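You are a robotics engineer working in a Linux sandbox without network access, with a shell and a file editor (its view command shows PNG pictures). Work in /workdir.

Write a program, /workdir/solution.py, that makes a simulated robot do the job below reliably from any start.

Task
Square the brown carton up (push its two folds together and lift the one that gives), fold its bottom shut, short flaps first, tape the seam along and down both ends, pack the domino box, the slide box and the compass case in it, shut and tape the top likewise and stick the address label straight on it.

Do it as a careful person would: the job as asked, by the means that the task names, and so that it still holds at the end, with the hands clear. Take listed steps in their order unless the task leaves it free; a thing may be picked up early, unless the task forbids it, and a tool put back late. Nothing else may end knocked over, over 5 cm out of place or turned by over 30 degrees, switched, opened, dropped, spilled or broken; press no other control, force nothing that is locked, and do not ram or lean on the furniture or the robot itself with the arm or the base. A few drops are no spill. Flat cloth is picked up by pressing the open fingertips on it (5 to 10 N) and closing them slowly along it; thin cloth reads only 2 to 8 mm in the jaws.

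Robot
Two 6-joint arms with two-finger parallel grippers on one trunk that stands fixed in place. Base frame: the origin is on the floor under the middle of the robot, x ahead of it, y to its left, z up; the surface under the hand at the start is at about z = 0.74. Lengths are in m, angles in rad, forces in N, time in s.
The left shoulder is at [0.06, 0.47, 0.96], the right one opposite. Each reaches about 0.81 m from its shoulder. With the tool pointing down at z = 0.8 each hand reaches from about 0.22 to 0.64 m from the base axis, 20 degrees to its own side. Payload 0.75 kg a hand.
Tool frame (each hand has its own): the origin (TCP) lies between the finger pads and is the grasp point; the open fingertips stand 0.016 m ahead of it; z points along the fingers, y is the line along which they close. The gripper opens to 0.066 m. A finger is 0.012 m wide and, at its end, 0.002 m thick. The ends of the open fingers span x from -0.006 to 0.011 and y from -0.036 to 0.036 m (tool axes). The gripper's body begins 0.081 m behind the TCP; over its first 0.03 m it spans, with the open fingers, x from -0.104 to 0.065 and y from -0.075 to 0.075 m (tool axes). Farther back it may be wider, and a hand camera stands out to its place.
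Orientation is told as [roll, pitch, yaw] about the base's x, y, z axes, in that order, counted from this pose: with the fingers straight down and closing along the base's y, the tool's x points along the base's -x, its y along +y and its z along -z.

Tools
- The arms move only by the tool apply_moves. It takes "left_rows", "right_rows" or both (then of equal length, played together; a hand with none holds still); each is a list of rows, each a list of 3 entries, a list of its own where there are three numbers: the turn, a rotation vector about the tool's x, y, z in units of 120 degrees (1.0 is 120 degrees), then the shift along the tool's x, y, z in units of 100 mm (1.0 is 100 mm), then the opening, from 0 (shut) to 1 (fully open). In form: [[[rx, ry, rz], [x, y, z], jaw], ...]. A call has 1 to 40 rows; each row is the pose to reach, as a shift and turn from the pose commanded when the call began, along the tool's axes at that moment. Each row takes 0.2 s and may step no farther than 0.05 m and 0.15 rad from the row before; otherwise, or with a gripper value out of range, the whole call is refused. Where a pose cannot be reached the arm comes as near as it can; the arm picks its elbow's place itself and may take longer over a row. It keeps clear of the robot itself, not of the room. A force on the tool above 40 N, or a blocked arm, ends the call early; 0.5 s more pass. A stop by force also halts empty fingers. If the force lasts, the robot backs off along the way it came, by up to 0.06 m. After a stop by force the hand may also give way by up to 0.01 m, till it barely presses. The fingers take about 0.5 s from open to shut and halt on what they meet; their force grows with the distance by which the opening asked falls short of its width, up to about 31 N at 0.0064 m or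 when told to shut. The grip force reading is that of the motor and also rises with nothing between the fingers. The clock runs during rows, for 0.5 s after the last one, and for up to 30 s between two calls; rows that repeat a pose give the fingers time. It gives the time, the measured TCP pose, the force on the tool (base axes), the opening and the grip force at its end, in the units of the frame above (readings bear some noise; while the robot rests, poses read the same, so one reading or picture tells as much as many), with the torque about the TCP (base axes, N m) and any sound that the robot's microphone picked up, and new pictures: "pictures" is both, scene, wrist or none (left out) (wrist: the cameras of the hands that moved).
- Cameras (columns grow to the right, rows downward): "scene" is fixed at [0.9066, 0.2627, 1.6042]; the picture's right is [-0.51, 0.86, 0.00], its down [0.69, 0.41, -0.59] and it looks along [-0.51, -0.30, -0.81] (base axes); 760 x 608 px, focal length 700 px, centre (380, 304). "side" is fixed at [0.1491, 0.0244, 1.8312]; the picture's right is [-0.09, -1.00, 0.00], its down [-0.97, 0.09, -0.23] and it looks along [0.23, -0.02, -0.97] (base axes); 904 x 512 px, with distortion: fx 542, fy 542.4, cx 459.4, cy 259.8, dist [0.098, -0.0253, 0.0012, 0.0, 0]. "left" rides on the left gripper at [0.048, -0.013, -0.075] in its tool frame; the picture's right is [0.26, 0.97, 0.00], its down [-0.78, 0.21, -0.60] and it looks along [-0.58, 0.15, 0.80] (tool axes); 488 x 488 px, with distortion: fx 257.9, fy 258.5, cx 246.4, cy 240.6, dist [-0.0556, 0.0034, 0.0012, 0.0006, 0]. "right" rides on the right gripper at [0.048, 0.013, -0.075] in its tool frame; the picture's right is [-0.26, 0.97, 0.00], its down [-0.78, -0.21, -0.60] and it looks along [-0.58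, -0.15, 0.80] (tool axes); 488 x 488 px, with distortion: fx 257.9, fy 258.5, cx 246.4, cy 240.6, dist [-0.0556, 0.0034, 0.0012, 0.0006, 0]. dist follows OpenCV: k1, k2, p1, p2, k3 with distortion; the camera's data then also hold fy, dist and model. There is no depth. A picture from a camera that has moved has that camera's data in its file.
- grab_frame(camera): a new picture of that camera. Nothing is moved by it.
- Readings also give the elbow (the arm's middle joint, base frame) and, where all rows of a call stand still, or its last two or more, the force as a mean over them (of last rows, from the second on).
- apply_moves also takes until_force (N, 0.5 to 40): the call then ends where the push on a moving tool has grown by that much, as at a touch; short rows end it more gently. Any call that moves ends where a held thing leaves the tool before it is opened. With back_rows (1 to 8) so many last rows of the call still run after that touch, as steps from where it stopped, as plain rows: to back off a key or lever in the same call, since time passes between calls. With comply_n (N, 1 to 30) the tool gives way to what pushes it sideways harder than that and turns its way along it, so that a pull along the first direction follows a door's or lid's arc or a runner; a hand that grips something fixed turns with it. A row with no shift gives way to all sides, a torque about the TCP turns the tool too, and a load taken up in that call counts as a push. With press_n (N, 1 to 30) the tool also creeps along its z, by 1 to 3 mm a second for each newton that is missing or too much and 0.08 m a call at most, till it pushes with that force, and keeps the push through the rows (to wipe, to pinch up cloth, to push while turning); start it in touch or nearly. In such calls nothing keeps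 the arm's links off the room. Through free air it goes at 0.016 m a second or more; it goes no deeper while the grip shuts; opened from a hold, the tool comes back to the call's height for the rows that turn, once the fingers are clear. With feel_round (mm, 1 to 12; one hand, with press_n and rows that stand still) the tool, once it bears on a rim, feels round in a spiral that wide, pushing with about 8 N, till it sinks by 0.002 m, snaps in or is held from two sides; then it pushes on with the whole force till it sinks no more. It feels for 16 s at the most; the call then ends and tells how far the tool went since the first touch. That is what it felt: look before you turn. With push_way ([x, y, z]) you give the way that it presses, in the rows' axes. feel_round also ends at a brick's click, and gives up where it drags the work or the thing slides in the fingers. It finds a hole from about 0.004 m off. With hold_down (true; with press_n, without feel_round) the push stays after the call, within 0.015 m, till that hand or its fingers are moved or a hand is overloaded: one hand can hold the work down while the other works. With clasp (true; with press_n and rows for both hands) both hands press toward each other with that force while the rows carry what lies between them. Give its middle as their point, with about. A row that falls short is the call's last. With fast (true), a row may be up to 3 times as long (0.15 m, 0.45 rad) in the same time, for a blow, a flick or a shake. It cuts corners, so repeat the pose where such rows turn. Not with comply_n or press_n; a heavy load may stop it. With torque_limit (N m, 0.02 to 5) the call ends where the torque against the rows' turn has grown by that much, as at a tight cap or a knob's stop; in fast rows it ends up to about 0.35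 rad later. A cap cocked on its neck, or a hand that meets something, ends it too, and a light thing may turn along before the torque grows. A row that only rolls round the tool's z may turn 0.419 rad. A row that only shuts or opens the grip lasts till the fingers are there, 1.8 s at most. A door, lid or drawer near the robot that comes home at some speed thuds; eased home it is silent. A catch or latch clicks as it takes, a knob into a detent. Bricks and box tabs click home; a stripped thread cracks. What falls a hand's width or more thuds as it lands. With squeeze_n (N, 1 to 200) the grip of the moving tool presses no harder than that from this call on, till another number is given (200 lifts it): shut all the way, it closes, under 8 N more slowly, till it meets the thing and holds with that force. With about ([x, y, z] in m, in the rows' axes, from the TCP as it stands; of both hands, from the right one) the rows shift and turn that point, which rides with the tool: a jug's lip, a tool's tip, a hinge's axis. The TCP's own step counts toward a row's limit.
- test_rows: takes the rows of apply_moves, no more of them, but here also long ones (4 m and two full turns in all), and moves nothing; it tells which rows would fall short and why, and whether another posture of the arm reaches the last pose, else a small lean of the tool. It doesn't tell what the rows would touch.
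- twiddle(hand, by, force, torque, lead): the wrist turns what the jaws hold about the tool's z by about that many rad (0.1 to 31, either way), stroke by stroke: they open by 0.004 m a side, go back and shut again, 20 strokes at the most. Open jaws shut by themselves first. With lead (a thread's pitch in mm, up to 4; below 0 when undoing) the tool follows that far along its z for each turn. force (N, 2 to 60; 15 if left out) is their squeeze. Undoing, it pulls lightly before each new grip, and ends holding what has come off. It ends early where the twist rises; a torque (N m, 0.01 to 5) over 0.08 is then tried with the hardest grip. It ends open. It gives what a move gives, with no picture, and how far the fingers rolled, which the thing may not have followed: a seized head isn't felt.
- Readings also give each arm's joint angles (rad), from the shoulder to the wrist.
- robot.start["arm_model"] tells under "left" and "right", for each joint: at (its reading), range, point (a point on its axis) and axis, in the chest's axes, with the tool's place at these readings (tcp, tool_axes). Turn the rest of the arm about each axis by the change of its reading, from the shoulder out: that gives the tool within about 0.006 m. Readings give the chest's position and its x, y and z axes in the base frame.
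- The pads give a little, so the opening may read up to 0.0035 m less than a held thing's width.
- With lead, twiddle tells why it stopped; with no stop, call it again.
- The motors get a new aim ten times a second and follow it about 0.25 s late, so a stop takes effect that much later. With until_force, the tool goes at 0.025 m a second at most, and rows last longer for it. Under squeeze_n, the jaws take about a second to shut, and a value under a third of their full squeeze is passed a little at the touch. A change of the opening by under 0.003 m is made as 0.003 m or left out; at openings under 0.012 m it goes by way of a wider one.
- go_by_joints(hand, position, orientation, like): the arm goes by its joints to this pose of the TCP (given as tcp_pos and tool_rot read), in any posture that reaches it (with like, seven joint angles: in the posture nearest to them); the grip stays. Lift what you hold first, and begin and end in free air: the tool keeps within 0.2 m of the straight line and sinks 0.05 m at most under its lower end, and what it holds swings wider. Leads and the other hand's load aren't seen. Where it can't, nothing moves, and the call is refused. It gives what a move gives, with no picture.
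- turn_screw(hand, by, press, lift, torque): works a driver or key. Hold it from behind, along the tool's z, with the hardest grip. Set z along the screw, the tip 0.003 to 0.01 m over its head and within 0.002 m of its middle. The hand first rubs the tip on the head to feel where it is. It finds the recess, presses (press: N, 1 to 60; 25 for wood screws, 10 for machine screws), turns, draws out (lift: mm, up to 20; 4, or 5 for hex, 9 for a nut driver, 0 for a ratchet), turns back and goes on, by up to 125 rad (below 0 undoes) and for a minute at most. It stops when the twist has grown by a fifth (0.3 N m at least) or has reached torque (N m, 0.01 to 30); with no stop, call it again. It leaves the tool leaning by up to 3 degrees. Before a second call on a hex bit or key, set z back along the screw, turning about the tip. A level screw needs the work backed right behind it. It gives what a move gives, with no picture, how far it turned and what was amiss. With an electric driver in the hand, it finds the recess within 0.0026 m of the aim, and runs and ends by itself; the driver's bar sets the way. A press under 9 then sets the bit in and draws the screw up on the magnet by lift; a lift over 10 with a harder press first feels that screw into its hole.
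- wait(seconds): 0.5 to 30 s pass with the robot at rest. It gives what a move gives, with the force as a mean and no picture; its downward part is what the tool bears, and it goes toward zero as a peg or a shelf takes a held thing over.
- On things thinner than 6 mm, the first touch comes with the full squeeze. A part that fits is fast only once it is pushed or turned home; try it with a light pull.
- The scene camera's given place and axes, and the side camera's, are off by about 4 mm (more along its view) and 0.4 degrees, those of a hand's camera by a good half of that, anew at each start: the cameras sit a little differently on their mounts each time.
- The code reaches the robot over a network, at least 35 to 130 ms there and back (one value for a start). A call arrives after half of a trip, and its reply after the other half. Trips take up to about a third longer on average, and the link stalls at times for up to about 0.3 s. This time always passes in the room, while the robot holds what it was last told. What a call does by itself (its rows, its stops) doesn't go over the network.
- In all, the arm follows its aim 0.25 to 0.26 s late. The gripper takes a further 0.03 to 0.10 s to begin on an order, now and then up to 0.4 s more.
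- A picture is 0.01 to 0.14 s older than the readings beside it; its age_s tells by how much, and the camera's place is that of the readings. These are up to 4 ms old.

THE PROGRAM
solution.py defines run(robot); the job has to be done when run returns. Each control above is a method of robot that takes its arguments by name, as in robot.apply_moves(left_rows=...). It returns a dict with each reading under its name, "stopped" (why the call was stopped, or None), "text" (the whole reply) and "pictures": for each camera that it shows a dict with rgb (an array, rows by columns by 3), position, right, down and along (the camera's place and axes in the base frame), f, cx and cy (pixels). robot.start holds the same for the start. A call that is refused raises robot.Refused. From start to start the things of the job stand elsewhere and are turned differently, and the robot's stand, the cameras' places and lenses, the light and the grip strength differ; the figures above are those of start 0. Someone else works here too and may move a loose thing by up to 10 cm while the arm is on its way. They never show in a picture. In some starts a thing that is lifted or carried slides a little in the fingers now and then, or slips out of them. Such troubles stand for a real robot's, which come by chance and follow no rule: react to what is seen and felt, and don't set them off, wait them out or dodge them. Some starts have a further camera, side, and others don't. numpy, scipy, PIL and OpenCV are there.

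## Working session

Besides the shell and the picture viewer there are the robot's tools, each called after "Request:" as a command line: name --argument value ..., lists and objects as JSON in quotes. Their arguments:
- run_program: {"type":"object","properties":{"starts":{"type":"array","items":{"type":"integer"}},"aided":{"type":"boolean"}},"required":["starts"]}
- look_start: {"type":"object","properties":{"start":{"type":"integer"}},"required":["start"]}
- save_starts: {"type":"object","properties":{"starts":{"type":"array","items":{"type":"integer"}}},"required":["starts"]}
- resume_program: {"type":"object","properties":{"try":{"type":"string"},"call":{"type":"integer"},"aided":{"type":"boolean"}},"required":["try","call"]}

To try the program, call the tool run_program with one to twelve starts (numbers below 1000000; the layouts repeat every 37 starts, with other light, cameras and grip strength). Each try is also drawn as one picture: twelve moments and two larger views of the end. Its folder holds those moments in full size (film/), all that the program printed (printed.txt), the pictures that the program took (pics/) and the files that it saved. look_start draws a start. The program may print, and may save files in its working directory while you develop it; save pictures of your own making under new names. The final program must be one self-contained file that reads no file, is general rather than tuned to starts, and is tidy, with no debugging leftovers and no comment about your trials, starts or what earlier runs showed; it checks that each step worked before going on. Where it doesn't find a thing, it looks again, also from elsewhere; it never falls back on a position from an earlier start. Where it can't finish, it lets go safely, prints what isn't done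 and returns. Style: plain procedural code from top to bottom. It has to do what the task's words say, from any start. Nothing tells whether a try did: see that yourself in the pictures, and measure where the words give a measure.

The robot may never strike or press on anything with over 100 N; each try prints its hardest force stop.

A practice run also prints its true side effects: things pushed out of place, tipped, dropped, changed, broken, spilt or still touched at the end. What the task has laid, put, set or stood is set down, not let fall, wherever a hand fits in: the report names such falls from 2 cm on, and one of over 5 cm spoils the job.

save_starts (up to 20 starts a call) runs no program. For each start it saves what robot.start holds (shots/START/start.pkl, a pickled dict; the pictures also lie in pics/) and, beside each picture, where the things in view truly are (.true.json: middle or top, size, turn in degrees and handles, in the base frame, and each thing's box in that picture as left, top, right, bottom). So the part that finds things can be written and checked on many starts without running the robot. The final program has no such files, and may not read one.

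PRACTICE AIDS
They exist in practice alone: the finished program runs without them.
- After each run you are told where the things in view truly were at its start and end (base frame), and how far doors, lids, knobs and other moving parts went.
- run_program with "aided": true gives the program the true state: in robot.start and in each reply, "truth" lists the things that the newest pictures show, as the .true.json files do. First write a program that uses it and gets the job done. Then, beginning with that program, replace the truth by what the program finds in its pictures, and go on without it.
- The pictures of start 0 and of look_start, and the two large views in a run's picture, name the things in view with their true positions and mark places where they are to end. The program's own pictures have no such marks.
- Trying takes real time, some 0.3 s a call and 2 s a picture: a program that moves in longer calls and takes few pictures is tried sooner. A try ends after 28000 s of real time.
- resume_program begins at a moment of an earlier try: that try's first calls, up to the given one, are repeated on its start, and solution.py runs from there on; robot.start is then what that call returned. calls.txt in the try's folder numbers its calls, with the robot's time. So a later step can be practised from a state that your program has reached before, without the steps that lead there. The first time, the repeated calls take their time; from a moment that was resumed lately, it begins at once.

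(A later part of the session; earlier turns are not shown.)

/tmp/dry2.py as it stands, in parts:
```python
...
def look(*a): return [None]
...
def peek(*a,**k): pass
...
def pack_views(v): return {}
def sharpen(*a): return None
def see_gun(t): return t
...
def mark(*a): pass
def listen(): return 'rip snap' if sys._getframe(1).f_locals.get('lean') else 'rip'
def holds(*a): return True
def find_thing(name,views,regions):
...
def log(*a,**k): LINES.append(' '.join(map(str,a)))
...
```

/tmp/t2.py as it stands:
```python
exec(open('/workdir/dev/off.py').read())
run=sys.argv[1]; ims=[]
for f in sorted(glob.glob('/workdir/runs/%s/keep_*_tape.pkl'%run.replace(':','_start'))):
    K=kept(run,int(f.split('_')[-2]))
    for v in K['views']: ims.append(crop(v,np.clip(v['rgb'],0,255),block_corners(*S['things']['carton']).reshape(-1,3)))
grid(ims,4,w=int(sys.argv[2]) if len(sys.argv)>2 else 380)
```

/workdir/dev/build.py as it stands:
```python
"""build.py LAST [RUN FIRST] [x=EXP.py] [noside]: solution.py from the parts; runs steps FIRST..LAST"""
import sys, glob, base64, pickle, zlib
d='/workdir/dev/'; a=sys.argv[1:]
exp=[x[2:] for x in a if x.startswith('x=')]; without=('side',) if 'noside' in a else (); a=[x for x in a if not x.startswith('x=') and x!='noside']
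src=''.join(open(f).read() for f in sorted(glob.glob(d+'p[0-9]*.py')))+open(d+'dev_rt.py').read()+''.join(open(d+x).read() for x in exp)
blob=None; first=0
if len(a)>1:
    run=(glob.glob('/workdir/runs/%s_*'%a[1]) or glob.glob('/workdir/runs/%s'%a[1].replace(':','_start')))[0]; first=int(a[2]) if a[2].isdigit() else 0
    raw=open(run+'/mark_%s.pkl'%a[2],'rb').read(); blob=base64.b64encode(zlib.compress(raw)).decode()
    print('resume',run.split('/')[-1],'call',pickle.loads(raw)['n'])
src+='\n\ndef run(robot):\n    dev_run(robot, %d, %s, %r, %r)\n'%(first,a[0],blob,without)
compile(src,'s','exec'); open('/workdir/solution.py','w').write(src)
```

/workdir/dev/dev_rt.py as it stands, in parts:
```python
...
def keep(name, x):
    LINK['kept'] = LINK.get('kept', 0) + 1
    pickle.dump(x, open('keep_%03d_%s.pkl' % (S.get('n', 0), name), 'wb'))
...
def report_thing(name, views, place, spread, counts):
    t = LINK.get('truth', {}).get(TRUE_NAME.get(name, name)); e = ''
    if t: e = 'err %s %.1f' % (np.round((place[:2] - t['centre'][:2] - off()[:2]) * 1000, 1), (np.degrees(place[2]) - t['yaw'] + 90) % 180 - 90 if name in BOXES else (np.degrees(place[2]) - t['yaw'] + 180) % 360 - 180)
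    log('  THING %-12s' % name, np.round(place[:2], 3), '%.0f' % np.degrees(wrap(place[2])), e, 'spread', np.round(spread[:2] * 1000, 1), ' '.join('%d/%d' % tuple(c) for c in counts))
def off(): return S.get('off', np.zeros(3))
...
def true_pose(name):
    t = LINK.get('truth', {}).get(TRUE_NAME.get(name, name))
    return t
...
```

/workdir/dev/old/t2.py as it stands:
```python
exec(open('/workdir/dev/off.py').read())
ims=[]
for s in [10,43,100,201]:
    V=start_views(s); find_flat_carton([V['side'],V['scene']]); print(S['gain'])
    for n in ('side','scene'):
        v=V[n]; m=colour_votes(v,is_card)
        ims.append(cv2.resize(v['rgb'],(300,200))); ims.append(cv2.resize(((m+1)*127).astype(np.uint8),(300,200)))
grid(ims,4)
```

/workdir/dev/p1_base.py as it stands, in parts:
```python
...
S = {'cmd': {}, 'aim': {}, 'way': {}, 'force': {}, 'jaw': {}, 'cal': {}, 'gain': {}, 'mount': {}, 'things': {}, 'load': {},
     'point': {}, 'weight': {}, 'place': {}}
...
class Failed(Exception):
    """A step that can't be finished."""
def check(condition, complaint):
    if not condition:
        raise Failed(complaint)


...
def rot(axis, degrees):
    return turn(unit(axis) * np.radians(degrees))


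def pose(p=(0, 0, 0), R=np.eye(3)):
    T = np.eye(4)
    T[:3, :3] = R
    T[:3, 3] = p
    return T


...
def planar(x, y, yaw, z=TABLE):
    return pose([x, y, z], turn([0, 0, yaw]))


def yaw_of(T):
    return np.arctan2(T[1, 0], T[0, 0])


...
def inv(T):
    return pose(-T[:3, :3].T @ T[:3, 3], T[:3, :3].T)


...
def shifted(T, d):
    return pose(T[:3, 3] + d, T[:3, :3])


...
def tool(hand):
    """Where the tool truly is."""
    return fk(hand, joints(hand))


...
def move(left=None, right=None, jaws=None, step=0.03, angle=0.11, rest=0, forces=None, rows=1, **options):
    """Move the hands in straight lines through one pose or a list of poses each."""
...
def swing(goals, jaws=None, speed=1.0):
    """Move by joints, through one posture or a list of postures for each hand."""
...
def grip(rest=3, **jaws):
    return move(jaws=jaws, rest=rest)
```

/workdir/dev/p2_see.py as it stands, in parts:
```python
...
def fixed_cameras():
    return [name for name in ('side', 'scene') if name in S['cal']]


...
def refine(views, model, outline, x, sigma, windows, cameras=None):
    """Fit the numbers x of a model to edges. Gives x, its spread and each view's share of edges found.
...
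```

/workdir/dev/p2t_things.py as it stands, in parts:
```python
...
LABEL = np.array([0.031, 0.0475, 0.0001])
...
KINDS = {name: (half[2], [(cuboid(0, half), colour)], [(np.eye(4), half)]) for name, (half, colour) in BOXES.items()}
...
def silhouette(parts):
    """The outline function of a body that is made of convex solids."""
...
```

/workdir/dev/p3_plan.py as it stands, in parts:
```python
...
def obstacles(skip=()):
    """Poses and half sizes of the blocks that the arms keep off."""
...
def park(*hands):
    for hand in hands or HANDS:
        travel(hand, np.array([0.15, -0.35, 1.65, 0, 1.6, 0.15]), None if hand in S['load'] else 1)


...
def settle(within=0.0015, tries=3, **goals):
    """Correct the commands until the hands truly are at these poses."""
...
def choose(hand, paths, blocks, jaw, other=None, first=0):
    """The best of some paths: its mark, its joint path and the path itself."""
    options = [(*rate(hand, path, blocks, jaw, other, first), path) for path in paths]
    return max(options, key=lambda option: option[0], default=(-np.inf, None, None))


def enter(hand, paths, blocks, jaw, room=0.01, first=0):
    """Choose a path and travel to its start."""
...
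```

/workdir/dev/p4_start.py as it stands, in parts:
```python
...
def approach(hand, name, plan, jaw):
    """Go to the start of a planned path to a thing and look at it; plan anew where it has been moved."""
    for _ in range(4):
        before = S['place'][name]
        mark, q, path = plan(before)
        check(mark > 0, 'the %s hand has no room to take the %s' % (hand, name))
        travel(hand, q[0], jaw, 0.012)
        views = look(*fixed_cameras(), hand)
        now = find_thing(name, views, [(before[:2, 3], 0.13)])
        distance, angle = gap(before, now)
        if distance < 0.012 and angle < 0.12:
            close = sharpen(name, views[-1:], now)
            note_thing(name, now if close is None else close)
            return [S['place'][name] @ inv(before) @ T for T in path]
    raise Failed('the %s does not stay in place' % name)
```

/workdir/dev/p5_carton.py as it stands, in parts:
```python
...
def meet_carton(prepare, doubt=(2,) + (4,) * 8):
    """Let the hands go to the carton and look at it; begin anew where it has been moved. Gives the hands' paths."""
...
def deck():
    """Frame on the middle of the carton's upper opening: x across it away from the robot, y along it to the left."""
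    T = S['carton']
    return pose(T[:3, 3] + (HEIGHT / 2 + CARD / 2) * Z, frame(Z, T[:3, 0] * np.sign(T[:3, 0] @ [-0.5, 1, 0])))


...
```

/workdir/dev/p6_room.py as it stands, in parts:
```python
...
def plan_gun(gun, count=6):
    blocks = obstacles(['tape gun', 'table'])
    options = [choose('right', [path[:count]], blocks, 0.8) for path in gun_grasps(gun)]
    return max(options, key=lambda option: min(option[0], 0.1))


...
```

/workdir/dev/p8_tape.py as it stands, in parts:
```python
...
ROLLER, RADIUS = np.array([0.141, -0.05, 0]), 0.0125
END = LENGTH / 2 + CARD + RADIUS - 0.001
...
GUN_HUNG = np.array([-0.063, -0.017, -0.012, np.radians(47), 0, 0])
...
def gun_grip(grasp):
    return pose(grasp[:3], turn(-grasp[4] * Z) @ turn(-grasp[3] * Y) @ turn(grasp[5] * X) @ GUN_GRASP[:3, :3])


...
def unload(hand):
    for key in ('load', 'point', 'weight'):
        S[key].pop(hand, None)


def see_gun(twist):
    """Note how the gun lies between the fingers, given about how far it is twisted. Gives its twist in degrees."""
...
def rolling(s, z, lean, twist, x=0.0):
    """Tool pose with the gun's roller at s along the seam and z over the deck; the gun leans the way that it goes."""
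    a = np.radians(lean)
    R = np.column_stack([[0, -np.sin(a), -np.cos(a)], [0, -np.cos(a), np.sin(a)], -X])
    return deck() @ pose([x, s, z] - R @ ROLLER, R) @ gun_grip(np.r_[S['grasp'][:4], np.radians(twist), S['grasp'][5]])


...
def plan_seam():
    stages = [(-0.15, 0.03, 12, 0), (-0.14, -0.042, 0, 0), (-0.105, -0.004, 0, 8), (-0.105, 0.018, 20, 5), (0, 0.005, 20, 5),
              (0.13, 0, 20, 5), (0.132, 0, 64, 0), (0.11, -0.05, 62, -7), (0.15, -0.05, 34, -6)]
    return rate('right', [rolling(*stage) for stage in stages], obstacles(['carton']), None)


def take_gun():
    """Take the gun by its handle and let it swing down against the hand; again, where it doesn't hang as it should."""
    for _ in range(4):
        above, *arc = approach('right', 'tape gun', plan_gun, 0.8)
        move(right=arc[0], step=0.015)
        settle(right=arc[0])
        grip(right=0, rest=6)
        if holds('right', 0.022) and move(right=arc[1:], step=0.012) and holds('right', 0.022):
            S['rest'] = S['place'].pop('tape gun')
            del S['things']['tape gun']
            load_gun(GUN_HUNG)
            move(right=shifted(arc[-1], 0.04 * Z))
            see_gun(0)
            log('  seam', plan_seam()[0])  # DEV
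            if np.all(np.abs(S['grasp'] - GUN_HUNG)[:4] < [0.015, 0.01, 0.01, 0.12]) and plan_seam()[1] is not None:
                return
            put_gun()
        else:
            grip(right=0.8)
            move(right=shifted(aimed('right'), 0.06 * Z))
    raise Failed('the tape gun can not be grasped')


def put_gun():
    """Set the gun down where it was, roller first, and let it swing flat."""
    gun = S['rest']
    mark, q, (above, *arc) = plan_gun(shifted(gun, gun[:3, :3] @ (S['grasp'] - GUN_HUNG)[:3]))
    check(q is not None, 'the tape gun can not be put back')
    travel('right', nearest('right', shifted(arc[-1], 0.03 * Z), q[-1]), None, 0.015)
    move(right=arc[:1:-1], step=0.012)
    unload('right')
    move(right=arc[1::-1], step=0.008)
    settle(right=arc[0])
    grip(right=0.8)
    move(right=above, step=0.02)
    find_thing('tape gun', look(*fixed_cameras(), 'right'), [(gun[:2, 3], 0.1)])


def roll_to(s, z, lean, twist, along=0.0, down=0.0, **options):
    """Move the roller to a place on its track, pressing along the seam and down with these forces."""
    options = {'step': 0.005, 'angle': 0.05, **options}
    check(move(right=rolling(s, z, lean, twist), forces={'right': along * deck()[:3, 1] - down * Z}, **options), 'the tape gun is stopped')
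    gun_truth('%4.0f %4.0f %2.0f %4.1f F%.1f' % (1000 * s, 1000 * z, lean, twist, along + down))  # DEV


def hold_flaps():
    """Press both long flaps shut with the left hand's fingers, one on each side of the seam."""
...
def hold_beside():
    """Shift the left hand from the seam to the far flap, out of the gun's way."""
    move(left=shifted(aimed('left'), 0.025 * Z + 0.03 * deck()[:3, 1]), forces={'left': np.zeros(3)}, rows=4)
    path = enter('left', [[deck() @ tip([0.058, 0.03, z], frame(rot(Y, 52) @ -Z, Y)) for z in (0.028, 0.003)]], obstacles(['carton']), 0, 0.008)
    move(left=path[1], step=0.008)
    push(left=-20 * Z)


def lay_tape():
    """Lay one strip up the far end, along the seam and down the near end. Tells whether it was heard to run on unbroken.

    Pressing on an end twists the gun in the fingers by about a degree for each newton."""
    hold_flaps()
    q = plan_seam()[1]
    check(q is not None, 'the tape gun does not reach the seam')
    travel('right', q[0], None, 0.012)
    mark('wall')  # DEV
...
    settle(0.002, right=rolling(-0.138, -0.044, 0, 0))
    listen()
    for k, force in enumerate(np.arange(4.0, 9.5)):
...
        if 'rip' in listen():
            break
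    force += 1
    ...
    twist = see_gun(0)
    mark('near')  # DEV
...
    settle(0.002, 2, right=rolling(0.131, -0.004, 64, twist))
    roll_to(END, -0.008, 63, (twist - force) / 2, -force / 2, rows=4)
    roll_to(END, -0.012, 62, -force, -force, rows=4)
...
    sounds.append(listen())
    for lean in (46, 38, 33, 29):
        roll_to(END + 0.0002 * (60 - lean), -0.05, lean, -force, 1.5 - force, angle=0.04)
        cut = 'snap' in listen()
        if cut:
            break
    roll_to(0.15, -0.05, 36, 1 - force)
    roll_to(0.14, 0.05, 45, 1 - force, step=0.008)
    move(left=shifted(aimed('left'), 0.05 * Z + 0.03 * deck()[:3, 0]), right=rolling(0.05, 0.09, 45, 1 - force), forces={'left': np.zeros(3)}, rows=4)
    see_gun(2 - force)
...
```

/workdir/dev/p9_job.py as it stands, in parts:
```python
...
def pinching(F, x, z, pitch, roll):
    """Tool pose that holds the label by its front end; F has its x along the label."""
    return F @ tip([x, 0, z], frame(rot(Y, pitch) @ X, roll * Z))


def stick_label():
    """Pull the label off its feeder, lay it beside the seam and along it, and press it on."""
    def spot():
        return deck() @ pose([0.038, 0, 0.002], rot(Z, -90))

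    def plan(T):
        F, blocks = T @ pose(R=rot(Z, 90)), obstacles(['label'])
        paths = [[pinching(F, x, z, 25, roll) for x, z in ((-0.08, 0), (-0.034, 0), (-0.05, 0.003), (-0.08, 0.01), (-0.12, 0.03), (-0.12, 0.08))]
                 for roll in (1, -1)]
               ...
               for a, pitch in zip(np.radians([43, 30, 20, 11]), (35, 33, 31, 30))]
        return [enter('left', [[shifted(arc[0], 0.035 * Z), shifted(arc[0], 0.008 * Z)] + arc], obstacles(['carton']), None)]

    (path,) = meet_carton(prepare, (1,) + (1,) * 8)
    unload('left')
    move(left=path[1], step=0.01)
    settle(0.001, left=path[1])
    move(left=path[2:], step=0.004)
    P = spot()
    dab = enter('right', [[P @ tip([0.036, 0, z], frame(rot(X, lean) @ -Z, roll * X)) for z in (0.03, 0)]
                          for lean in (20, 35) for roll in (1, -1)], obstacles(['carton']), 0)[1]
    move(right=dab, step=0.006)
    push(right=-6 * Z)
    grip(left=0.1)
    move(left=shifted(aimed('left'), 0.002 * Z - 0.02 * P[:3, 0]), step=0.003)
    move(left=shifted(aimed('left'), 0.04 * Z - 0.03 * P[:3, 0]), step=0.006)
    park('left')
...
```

View /workdir/tmp/a.png

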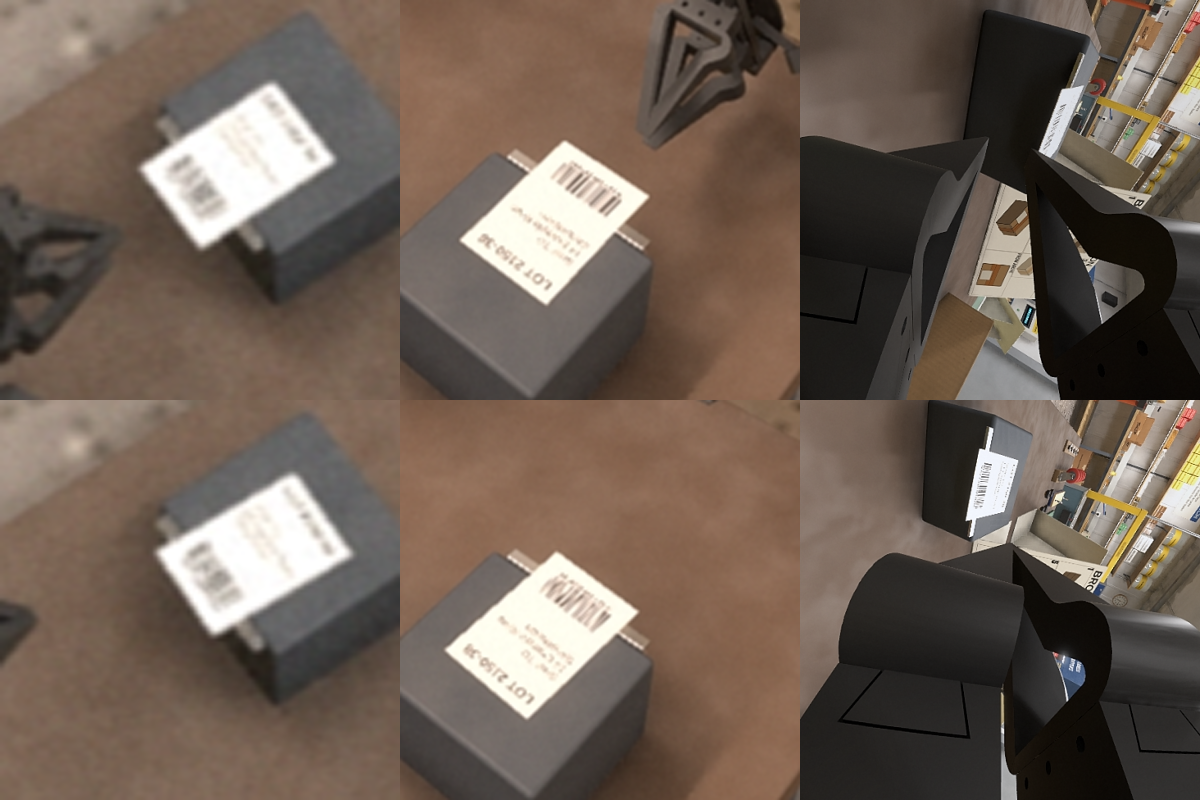

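```bash
cd /workdir/dev; cat old/x36.py | cut -c1-240; grep -n "def refine" -A48 p2_see.py; sed -n 60,128p p4_start.py
```

```text
def label_truth():
    t = LINK.get('truth', {}).get('address label')
    P = deck() @ pose([0.038, 0, 0.002], rot(Z, -90))
    if t: log('     L', np.round(apply(inv(P), t['centre'] + OFF) * 1000), t['yaw'], t['tilt'], t['foot_top_z'], heard())
def experiment(robot):
    LINK['quiet'] = 2; roll = S['roll']
    def at(F, x, z, pitch): return F @ tip([x, 0, z], frame(rot(Y, pitch) @ X, roll * Z))
    D = deck(); P = D @ pose([0.038, 0, 0.002], rot(Z, -90)); log(np.degrees(yaw_of(P)) - 90)
    def lay(a, pitch): return at(P, 0.0475 - 0.081 * np.cos(np.radians(a)), 0.081 * np.sin(np.radians(a)), pitch)
    def press(x, z, r, lean=25): return P @ tip([x, 0, z], rot(Z, -60) @ rot(Y, lean) @ rot(Z, 60) @ frame(-Z, r * Y))
    move(left=shifted(lay(43, 35), 0.008 * Z), step=0.01); settle(0.001, left=shifted(lay(43, 35), 0.008 * Z)); look('left', 'scene'); label_truth()
    for a, pitch in ((40, 35), (30, 33), (20, 31), (11, 30)):
        move(left=lay(a, pitch), step=0.004); look('scene'); label_truth()
    look('left')
    def press(x, z, r, lean=30): return P @ tip([x, 0, z], frame(rot(X, lean) @ -Z, r * X))
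    q, path = best('right', [[press(0.036, 0.03, r, l), press(0.036, 0, r, l), press(-0.04, 0, r, l)] for r in (1, -1) for l in (20, 35, 50)], obstacles(["carton"]), 0)
    log(apart(S['aim']['left'], q[1]))
    travel("right", q[0], 0, 0.01); move(right=path[1], step=0.006); move(forces={'right': -6 * Z}, rows=4); look('scene', 'right'); label_truth()
    grip(left=0.1); look('scene', 'left'); label_truth()
    move(left=shifted(aimed('left'), -0.02 * P[:3, 0] + 0.002 * Z), step=0.003); look('scene', 'left'); label_truth()
    move(left=shifted(aimed('left'), -0.03 * P[:3, 0] + 0.04 * Z), step=0.006); look('scene'); label_truth()
    park('left')
    move(right=path[2], step=0.006); look('scene'); label_truth()
    move(right=shifted(path[2], 0.04 * Z), forces={'right': 0 * Z}, step=0.006); park('right'); look('scene', 'side'); label_truth()
226:def refine(views, model, outline, x, sigma, windows, cameras=None):
227-    """Fit the numbers x of a model to edges. Gives x, its spread and each view's share of edges found.
228-
229-    model(x) gives the poses of its bodies, outline(poses, view, window) the edge points to look for.
230-    """
231-    x, start, free = np.array(x, float), np.array(x, float), np.flatnonzero(sigma)
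232-    sigma = np.asarray(sigma, float)[free]
233-    cameras = cameras or (lambda _: [v['T'] for v in views])
234-    for window in windows:
235-        poses, matches = model(x), []
236-        for v, T in zip(views, cameras(x)):
237-            v['T'] = T
238-            body, local, outward, along, colour = outline(poses, v, window)
239-            points, outward, along = (np.einsum('nij,nj->ni', poses[body, :3, :3], a) for a in (local, outward, along))
240-            pixels, n, found, shown = find_edges(v, points + poses[body, :3, 3], outward, along, colour, window)
241-            matches.append((body[found], np.c_[local, np.ones(len(local))][found], pixels[found], n[found], shown.sum()))
242-
243-        def misses(x):
244-            poses = model(x)
245-            return [np.sum((project(v, np.einsum('nij,nj->ni', poses[body, :3], local), T) - pixels) * n, 1)
246-                    for v, T, (body, local, pixels, n, _) in zip(views, cameras(x), matches)]
247-
248-        r = np.concatenate(misses(x))
249-        J = np.column_stack([(np.concatenate(misses(x + 1e-5 * np.eye(len(x))[j])) - r) / 1e-5 for j in free]) * sigma
250-        now, change = (x - start)[free] / sigma, np.zeros(len(free))
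251-        for scale in np.geomspace(window, max(0.7, window / 6), 8):
252-            w = 0.5 / (1 + ((r + J @ change) / scale) ** 2) ** 2 / max(1.0, scale)
253-            H = J.T @ (w[:, None] * J) + np.eye(len(free))
254-            change = -np.linalg.solve(H, J.T @ (w * r) + now)
255-        x[free] += change * sigma
256-    spread = np.zeros(len(x))
257-    spread[free] = np.sqrt(np.diag(np.linalg.inv(H))) * sigma
258-    counts = np.array([[np.sum(np.abs(r) < 1.5), match[4]] for r, match in zip(misses(x), matches)])
259-    for v, T in zip(views, cameras(x)):
260-        v['T'] = T
261-    return x, spread, counts
262-
263-
264-def face_edges(poses, halves, v, faces, spacing):
265-    """Points along the rims of faces (block, axis, side) that the camera sees, and whether a block lies beyond."""
266-    body, local, outward, along = [], [], [], []
267-    for b, axis, side in faces:
268-        for k in range(3):
269-            if k != axis:
270-                m = 3 - k - axis
271-                count = max(2, int(2 * halves[b, m] / spacing))
272-                for s in (-1, 1):
273-                    p = np.zeros((count, 3))
274-                    p[:, axis], p[:, k] = side * halves[b, axis], s * halves[b, k]
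            travel(todo[0], q)
            own += look(todo[0])
        park(todo[0])
        fixed, place, face = sight_flat_carton()
        if np.all(np.abs(place - places[-1]) < [0.009, 0.009, 0.04]):
            balance(own, face, CARD_COLOUR)
            groups[-1] += own
            todo.pop(0)
        else:
            check(len(groups) < 4, 'the carton does not stay in place')
            groups.append(fixed)
            places.append(place)
    places, spread, counts = calibrate(groups, places, [40, 30, 20, 10, 5, 3, 3])
    log(places, ' '.join('%d/%d' % tuple(c) for c in counts), *[np.r_[np.degrees(S['cal'][h][:6]), S['cal'][h][6:9] * 1000].round(1) for h in HANDS], sep='\n')  # DEV
    check(counts[:, 0].sum() > 0.5 * counts[:, 1].sum(), 'the cameras do not agree about the carton')
    note_carton(lying(*places[-1], FLAT[0]), FLAT)
    note_offset(places[-1])  # DEV


def map_table(views):
    """Outline of the part of the table that is seen, as the planes of its sides."""
    cell, middle = 0.01, np.array([0.45, 0.0])
    seen = sum(level_map(v, colour_votes(v, is_table), middle, 0.7, TABLE, cell) for v in views) > 0.5
    seen[:, :int((0.2 - middle[0] + 0.7) / cell)] = False
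    cells = np.argwhere(cv2.morphologyEx(seen.astype(np.uint8), cv2.MORPH_OPEN, np.ones((4, 4))))[:, ::-1] * cell - 0.7 + middle
    feet = np.vstack([block_corners(*S['things'][name]).reshape(-1, 3)[:, :2] for name in KINDS])
    within = np.all((cells > feet.min(0) - 0.15) & (cells < feet.max(0) + 0.15), 1)
    S['table'] = ConvexHull(np.vstack([cells[within], feet])).equations


def find_things():
    views = look(*fixed_cameras(), *HANDS)
    for name in KINDS:
        side = -1 if name in ('tape gun', 'compass case') else 1
        find_thing(name, views, [(np.array([0.42, s * 0.3]), 0.28) for s in (side, -side)])
    del S['things']['unknown']
    map_table(views)
    keep('things', pack_views(views))  # DEV


def find_thing(name, views, regions):
    """Look for a thing in these regions (middle, reach); failing that, again from elsewhere."""
    for attempt in range(3):
        for middle, reach in regions:
            T = fit_thing(name, views, middle, reach)
            if T is not None:
                if name in BOXES and name in S['place'] and T[:3, 0] @ S['place'][name][:3, 0] < 0:
                    T = T @ pose(R=rot(Z, 180))
                note_thing(name, T)
                return T
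        check(attempt < 2, 'the %s is not to be seen' % name)
        middle = regions[0][0]
        hand = hand_for(middle)
        park(hand) if attempt else watch(np.r_[middle, TABLE], [hand], 0.3)
        views, regions = look(*fixed_cameras(), hand), [(middle, reach + 0.08) for middle, reach in regions]


def hand_for(point):
    return HANDS[int(point[1] < 0)]


def glance():
    """Note things that have been moved."""
    views = look(*fixed_cameras())
    for name, T in list(S['place'].items()):
        seen = fit_thing(name, views, T[:2, 3], 0.13)
        if seen is not None and gap(seen, T)[0] > 0.012:
            note_thing(name, seen)
```

```bash
cd /workdir/dev; python3 - <<'E'
s=open('p8_tape.py').read()
s=s.replace('''    return deck() @ pose([x, s, z] - R @ ROLLER, R) @ gun_grip(np.r_[S['grasp'][:4], np.radians(twist), S['grasp'][5]])
''','''    swing_ = S['grasp'][3] + 0.9 * np.radians(min(twist + 1, 0))
    return deck() @ pose([x, s, z] - R @ ROLLER, R) @ gun_grip(np.r_[S['grasp'][:3], swing_, np.radians(twist), S['grasp'][5]])
''')
s=s.replace('''the gun leans the way that it goes."""''','''the gun leans the way that it goes.

    Twisted backward, the gun tips over a finger's edge and so loses some of its swing."""''')
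a=s.index("    mark('wall')"); b=s.index("    for lean in (46, 38")
s=s[:a]+'''    see_gun(0)
    mark('wall')  # DEV
    roll_to(-0.138, -0.044, 0, 0, step=0.012)
    settle(0.002, right=rolling(-0.138, -0.044, 0, 0))
    listen()
    for k, force in enumerate(np.arange(4.0, 9.5)):
        roll_to(-END, 0.002 * k - 0.044, 0, force, force, rows=3)
        if 'rip' in listen():
            break
    roll_to(-END, -0.03, 0, force + 1, force + 1)
    roll_to(-END, -0.001, 0, force + 1, force + 1)
    sounds = [listen()]
    roll_to(-END - 0.002, 0, 0, 3, rows=5)
    roll_to(-END - 0.002, 0.012, 6, 2.5)
    roll_to(-0.12, 0.02, 14, 2.5)
    roll_to(-0.105, 0.02, 20, 2.5)
    roll_to(-0.104, RADIUS, 20, 2.5, down=8, rows=5)
    roll_to(-0.056, RADIUS, 20, 2.5, down=8)
    hold_beside()
    roll_to(0.105, RADIUS, 20, 3, down=8, step=0.006)
    roll_to(0.134, RADIUS, 20, 3, down=7, step=0.004)
    sounds.append(listen())
    roll_to(0.133, 0.004, 20, 0, rows=4)
    roll_to(0.133, 0.004, 64, -1, step=0.007)
    twist = see_gun(-1)
    mark('near')  # DEV
    roll_to(0.131, -0.004, 64, twist)
    settle(0.002, 2, right=rolling(0.131, -0.004, 64, twist))
    roll_to(END, -0.006, 63, (twist - force) / 2, -force / 2, rows=4)
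    roll_to(END, -0.008, 62, -force, -force, rows=4)
    roll_to(END, -0.03, 61, -force, -force)  # DEV
    roll_to(END, -0.05, 60, -force, -force)
    sounds.append(listen())
'''+s[b:]
s=s.replace("(-0.105, -0.004, 0, 8), (-0.105, 0.018, 20, 5), (0, 0.005, 20, 5),\n              (0.13, 0, 20, 5)","(-0.105, 0, 0, 8), (-0.105, 0.02, 20, 3), (0, 0.005, 20, 3),\n              (0.135, 0, 20, 3)")
s=s.replace("plan_gun(shifted(gun, gun[:3, :3] @ (S['grasp'] - GUN_HUNG)[:3]))","plan_gun(shifted(gun, gun[:3, :3] @ np.maximum((S['grasp'] - GUN_HUNG)[:3] * [1, 0, 1], [-1, 0, 0])))")
open('p8_tape.py','w').write(s)

s=open('p2t_things.py').read()
a=s.index('def sharpen')
s=s[:a]+'''def sharpen(name, views, T, rise=0.0):
    """Fit a thing to its edges, at a height that may be off by about `rise`; gives its pose, or None if they aren't there."""
    parts = KINDS[name][1]
    place, spread, counts = refine(views, lambda x: planar(*x)[None], silhouette(parts[:1] if name == 'label' else parts),
                                   [*T[:2, 3], yaw_of(T), T[2, 3]], [0.003 if rise else 0.01] * 2 + [0.15, rise], [10, 5, 4, 3])
    report_thing(name, views, place, spread, counts)  # DEV
    if spread[:2].max() < 0.002 and is_seen(counts):
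        return planar(*place)


def is_seen(counts):
    """Whether some camera has found enough of the edges that it should see."""
    found, shown = counts.T
    return np.any((found > 20) & (found > 0.45 * shown))
'''
open('p2t_things.py','w').write(s)
s=open('p4_start.py').read()
s=s.replace("close = sharpen(name, views[-1:], now)","close = sharpen(name, views[-1:], now, 0.005 * (name == 'label'))")
open('p4_start.py','w').write(s)

s=open('p9_job.py').read()
a=s.index('def stick_label'); b=s.index("    P = spot()")
s=s[:a]+'''def see_label(roll):
    """Where the fingers hold the label (along, across, turn, droop), or None if it isn't between them."""
    T, views = tool('left'), look(*fixed_cameras(), 'left')

    def held(x):
        return (T @ inv(planar(*x[:3], 0) @ pinching(np.eye(4), 0, 0, -np.degrees(x[3]), roll)) @ pose(R=rot(Z, -90)))[None]

    grasp, _, counts = refine(views, held, silhouette(KINDS['label'][1][:1]), [-0.034, 0, 0, 0.1], [0.006, 0.006, 0.15, 0.1], [20, 12, 8, 5, 3])
    t = true_pose('label'); H = held(grasp)[0]  # DEV
    log('  LABEL', np.round(grasp * [1000, 1000, 57.3, 57.3], 1), ' '.join('%d/%d' % tuple(c) for c in counts), *([np.round(1000 * (H[:3, 3] - t['centre'] - off())), round(np.degrees(yaw_of(H)) - t['yaw'], 1)] if t else []))  # DEV
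    keep('label', pack_views(views))  # DEV
    return grasp if is_seen(counts) else None


def take_label():
    """Pinch the end of the label that stands out of the feeder and pull it off. Tells which way up the hand is."""
    def plan(T):
        F, blocks = T @ pose(R=rot(Z, 90)), obstacles(['label'])
        paths = [[pinching(F, x, z, 25, roll) for x, z in ((-0.08, 0), (-0.034, 0), (-0.05, 0.003), (-0.08, 0.01), (-0.12, 0.03), (-0.12, 0.08))]
                 for roll in (1, -1)]
        return choose('left', paths, blocks, 0.3)

    for _ in range(3):
        path = approach('left', 'label', plan, 0.3)
        roll = np.sign(path[0][2, 1])
        settle(left=path[0])
        move(left=path[1], step=0.006)
        settle(0.001, left=path[1])
        grip(left=0, rest=5)
        move(left=path[2:5], step=0.004)
        move(left=path[5], step=0.015)
        if see_label(roll) is not None:
            del S['place']['label']
            S['load']['left'] = np.array([[0.002, 0, z, 0.033] for z in (0.04, 0.065)])
            return roll
        grip(left=0.3)
    raise Failed('the label does not come off its feeder')


def stick_label():
    """Lay the label beside the seam and along it, far end first, and press it on."""
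    def spot():
        return deck() @ pose([0.038, 0, 0.002], rot(Z, -90))

    def laying(along=-0.034, across=0.0, turned=0.0, droop=0.0):
        reach = LABEL[1] - along
        arc = [pinching(spot() @ planar(LABEL[1] - reach * np.cos(a), across, turned, reach * np.sin(a)), 0, 0, pitch, roll)
               for a, pitch in zip(np.radians([43, 30, 20, 11]), (35, 33, 31, 30))]
        return [shifted(arc[0], 0.035 * Z), shifted(arc[0], 0.008 * Z)] + arc

    park('right')
    roll = take_label()
    mark('label')  # DEV
    meet_carton(lambda: [enter('left', [laying()], obstacles(['carton']), None)], (1,) + (1,) * 8)
    grasp = see_label(roll)
    check(grasp is not None, 'the label has slipped out of the hand')
    path = laying(*grasp)
    unload('left')
    move(left=path[:2], step=0.01)
    settle(0.001, left=path[1])
    move(left=path[2:], step=0.004)
    peek('label')  # DEV
'''+s[b:]
open('p9_job.py','w').write(s)
s=open('/tmp/dry2.py').read()
s=s.replace("def holds(*a)","def see_label(r): return np.array([-0.034,0,0,0.1])\ndef holds(*a)")
open('/tmp/dry2.py','w').write(s)
E
python3 build.py 14; python3 /tmp/dry2.py n 9; python3 build.py 14 074:2 12
```

```text
9 ok t=874 cpu 12 r-square_up:-0.24 l-turn_over:-0.02
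resume 074_start2 call 713
```

Request:
resume_program --try "074_start2" --call 713 --aided true

```text
start 2: the program ran to its end; ended at 1289 s after 188 calls; force stops 1, the hardest at 50 N; side effects: none; picture: runs/075_start2/film.png
truly, at the start (base frame, m): brown carton middle [0.353, 0.15, 0.742], turned -88.0 degrees; domino box middle [0.363, 0.446, 0.758], turned 27.0 degrees; brown carton inside top [0.311, 0.148, 0.818], turned -88.0 degrees; slide box middle [0.329, 0.318, 0.758], turned -177.0 degrees; compass case middle [0.358, -0.398, 0.755], turned -28.0 degrees; address label middle [0.476, 0.358, 0.815], turned -90.0 degrees; brown carton back bottom flap middle [0.274, -0.004, 0.751], turned to 0.0 degrees (shut 90.0, open 0.0); brown carton back wall middle [0.36, 0.0, 0.751], turned to 178.0 degrees (shut 90.0, open 0.0); label feeder middle [0.511, 0.357, 0.777], turned -90.0 degrees; brown carton back top flap middle [0.446, 0.004, 0.751], turned to 0.0 degrees (shut 90.0, open 0.0); brown carton front bottom flap middle [0.267, 0.146, 0.742], turned to 0.0 degrees (shut 90.0, open 0.0); brown carton left bottom flap middle [0.269, 0.181, 0.748], turned to 0.0 degrees (shut 90.0, open 0.0); brown carton left wall middle [0.352, 0.185, 0.748], turned to 2.0 degrees (shut 90.0, open 0.0); brown carton left top flap middle [0.434, 0.189, 0.748], turned to 0.0 degrees (shut 90.0, open 0.0); brown carton front top flap middle [0.44, 0.154, 0.742], turned to 0.0 degrees (shut 90.0, open 0.0); blue tape gun middle [0.404, -0.254, 0.769], turned 10.0 degrees
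truly, at the end (base frame, m): brown carton middle [0.379, 0.06, 0.79], turned -23.0 degrees; address label middle [0.366, 0.024, 0.84], turned -113.0 degrees; label feeder middle [0.511, 0.357, 0.777], turned -90.0 degrees; blue tape gun middle [0.406, -0.259, 0.769], turned 9.0 degrees
truly, parts that move: brown carton back bottom flap turns from 90 (shut) to 0 (open) degrees: 0 at the start, 0 to 90.3 on the way, 90 at the end; brown carton back wall turns from 90 (shut) to 0 (open) degrees: 178 at the start, 91.4 to 178 on the way, 91.5 at the end; brown carton back top flap turns from 90 (shut) to 0 (open) degrees: 0 at the start, -0.4 to 90.3 on the way, 90.2 at the end; brown carton front bottom flap turns from 90 (shut) to 0 (open) degrees: 0 at the start, 0 to 90.3 on the way, 90 at the end; brown carton left bottom flap turns from 90 (shut) to 0 (open) degrees: 0 at the start, 0 to 90 on the way, 89.7 at the end; brown carton left wall turns from 90 (shut) to 0 (open) degrees: 2 at the start, 2 to 88.6 on the way, 88.5 at the end; brown carton left top flap turns from 90 (shut) to 0 (open) degrees: 0 at the start, 0 to 111.6 on the way, 90 at the end; brown carton front top flap turns from 90 (shut) to 0 (open) degrees: 0 at the start, 0 to 90.3 on the way, 90.3 at the end
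```

```bash
cd /workdir/dev; cat ../runs/075_start2/log.txt | sed 's/  */ /g' | cut -c1-150 | grep -v "File\|\^\^\|~~\|FIT\|enter"; python3 /tmp/t2.py 075:2 400
```

```text
 THING tape gun [ 0.355 -0.336] 13 err [-2.9 -0.3] 0.1 spread [0.1 0.1] 13/76 91/150 193/274
 THING tape gun [ 0.355 -0.336] 13 err [-3. -0.4] 0.1 spread [0.1 0.2] 194/274
 GUN [-64 -16 -12] [46.7 -0.5 -1. ] at [-269 -317 -14] true [-267 -317 -14] lean 40 F [ 0 0 -7] w21.8 47/84 76/132 114/150 
 seam 0.4355248179137719
 GUN [-65 -17 -16] [50.6 2.1 -0. ] at [ 8 -157 26] true [ 2 -150 29] lean 14 F [-4 2 -6] w21.8 0/1 47/152 38/146 
 GUN [-59 -20 2] [47.8 0.9 -0. ] at [ 16 -154 34] true [ 2 -150 29] lean 13 F [-4 2 -6] w21.8 0/11 81/178 11/166 
 GUN [-65 -16 -18] [49.3 1.4 0.6] at [ 1 -152 26] true [ 2 -150 29] lean 13 F [-4 2 -6] w21.8 0/0 78/151 14/138 
== MARK wall 740
 -138 -44 0 0.0 F0.0 [ 1 -140 -45] tw -0.1 p 0.9 tilt 91 F [-3 2 -4] w21.8 
 -125 -44 0 4.0 F4.0 [ 3 -126 -48] tw 5.3 p 1.0 tilt 90 F [ 5 -7 -4] w22.8 
 -125 -42 0 5.0 F5.0 [ 4 -125 -46] tw 7.2 p 1.6 tilt 90 F [-5 -2 -5] w23.3 rip
 -125 -30 0 6.0 F6.0 [ 4 -126 -36] tw 8.5 p 1.1 tilt 89 F [-2 -4 -6] w24.0 rip
 -125 -1 0 6.0 F6.0 [ 1 -127 -11] tw 9.6 p 1.1 tilt 88 F [ 1 -7 -7] w24.7 rip
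 -127 0 0 3.0 F0.0 [ 4 -126 -8] tw 2.3 p 2.0 tilt 91 F [ 6 -4 -4] w22.1 
 -127 12 6 2.5 F0.0 [ 8 -126 5] tw 1.2 p 2.8 tilt 92 F [ 7 -4 -3] w21.8 
 -120 20 14 2.5 F0.0 [ 6 -115 12] tw 0.4 p 2.7 tilt 91 F [ 7 -2 -2] w21.8 
 -105 20 20 2.5 F0.0 [ 6 -102 13] tw 1.0 p 2.2 tilt 91 F [ 7 -1 -2] w21.8 
 -104 12 20 2.5 F8.0 [ 8 -101 13] tw 0.0 p 1.3 tilt 90 F [ 2 0 13] w21.6 rip
 -56 12 20 2.5 F8.0 [ 1 -66 12] tw 1.5 p 1.3 tilt 90 F [ 4 -1 5] w21.6 rip
 105 12 20 3.0 F8.0 [-1 81 12] tw 5.1 p 0.7 tilt 89 F [-3 -2 5] w22.6 rip, rip, rip, rip, rip
 134 12 20 3.0 F7.0 [ 2 153 -6] tw -1.1 p 2.5 tilt 91 F [-1 0 -4] w21.8 rip
 133 4 20 0.0 F0.0 [ 4 135 -4] tw -1.0 p 2.5 tilt 92 F [ 3 1 -4] w21.6 
 133 4 64 -1.0 F0.0 [ 1 130 -1] tw -0.8 p 2.5 tilt 90 F [-5 -5 -4] w21.8 
 GUN [-72 -16 -18] [48.7 0.4 0.8] at [ -2 126 0] true [ 0 130 -1] lean 64 F [-5 -5 -4] w21.8 78/131 38/63 55/143 
== MARK near 778
 131 -4 64 0.4 F0.0 [ 1 137 -7] tw -0.3 p 0.8 tilt 90 F [-5 -5 -3] w21.8 
 125 -6 63 -2.3 F-2.5 [ 1 126 -13] tw -3.9 p 0.2 tilt 89 F [ 7 7 -6] w22.8 
 125 -8 62 -5.0 F-5.0 [ -7 127 -16] tw -6.5 p -4.5 tilt 94 F [ 6 9 -7] w23.5 rip
 125 -30 61 -5.0 F-5.0 [ -8 128 -33] tw -7.3 p -4.5 tilt 94 F [ 1 6 -3] w23.5 rip
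 125 -50 60 -5.0 F-5.0 [-10 128 -51] tw -6.9 p -5.4 tilt 94 F [ 0 6 -3] w23.5 rip, snap, rip
 128 -50 46 -5.0 F-3.5 [-12 128 -54] tw -7.2 p -5.4 tilt 93 F [ 5 6 -7] w23.5 
 130 -50 38 -5.0 F-3.5 [-13 131 -52] tw -7.2 p -6.5 tilt 92 F [ 5 7 -6] w23.5 snap
 150 -50 36 -4.0 F0.0 [-11 156 -52] tw -5.5 p -5.7 tilt 93 F [-4 -3 -5] w22.8 
 140 50 45 -4.0 F0.0 [-11 150 44] tw -5.9 p -5.1 tilt 93 F [-5 -4 -5] w22.8 
 GUN [-71 -15 -17] [44. -5.4 0.2] at [-5 53 84] true [-6 56 82] lean 44 F [ 6 4 -3] w22.8 53/134 85/153 17/127 
 GUN [-71 -15 -16] [43.9 -5.8 -0.5] at [-5 53 84] true [-6 56 82] lean 44 F [ 6 4 -3] w22.8 53/132 96/153 16/130 
 GUN [-71 -15 -17] [43.8 -5.3 0.1] at [-6 52 84] true [-6 56 82] lean 44 F [ 6 4 -3] w22.8 50/136 91/152 16/129 
 SOUNDS ['heard: ripheard: rip', 'heard: ripheard: ripheard: rip, rip, rip, rip, ripheard: rip', 'heard: ripheard: ripheard: rip, snap, rip'] True
 THING tape gun [ 0.363 -0.352] 2 err [-2.2 -0.7] 0.9 spread [0.2 0.2] 7/81 88/159 181/248
STEP 12 taping its top done t=1167 real 231 
== MARK 13 820
 THING label [0.478 0.359] -90 err [-1.9 0.8] 0.4 spread [0.3 0.2] 36/43 64/89 61/97
 THING label [0.478 0.359] -90 err [-2. 0.7] -0.1 spread [2.6 0.2] 67/96
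 LABEL [-32.7 2.5 0.3 5.9] 38/39 80/80 1/86 [ 0. -0. 1.] 0.3
== MARK label 838
 LABEL [-33.1 3.8 0.3 5.1] 43/45 64/65 0/85 [ 1. -1. 1.] 0.6
 T address label [0.374, 0.022, 0.848] yaw -113.0 tilt 2 [0.839, 0.857]
 T label feeder [0.511, 0.357, 0.777] yaw -90.0 tilt 0 [0.74, 0.815]
 C [0.385, 0.058, 0.79] yaw -23.0 tilt 90 corner 88 88 bottom ?,?,?,? top 90,90,90,90
 T address label [0.366, 0.024, 0.84] yaw -113.0 tilt 0 [0.839, 0.84]
 T label feeder [0.511, 0.357, 0.777] yaw -90.0 tilt 0 [0.74, 0.815]
 C [0.379, 0.06, 0.79] yaw -23.0 tilt 90 corner 88 88 bottom 90,?,?,? top 90,90,90,90
STEP 13 labelling done t=1258 real 129 
== MARK 14 885
 THING tape gun [ 0.363 -0.352] 2 err [-2.2 -0.7] 0.9 spread [0.1 0.1] 8/83 91/160 212/270
 THING tape gun [ 0.363 -0.352] 2 err [-2.3 -0.7] 0.9 spread [0.1 0.1] 205/270
 THING tape gun [ 0.408 -0.26 ] 9 err [-1.8 -0.8] 0.4 spread [0.1 0.1] 12/66 124/158 223/290
STEP 14 putting the tape gun back done t=1289 real 28 
== MARK 15 901
```

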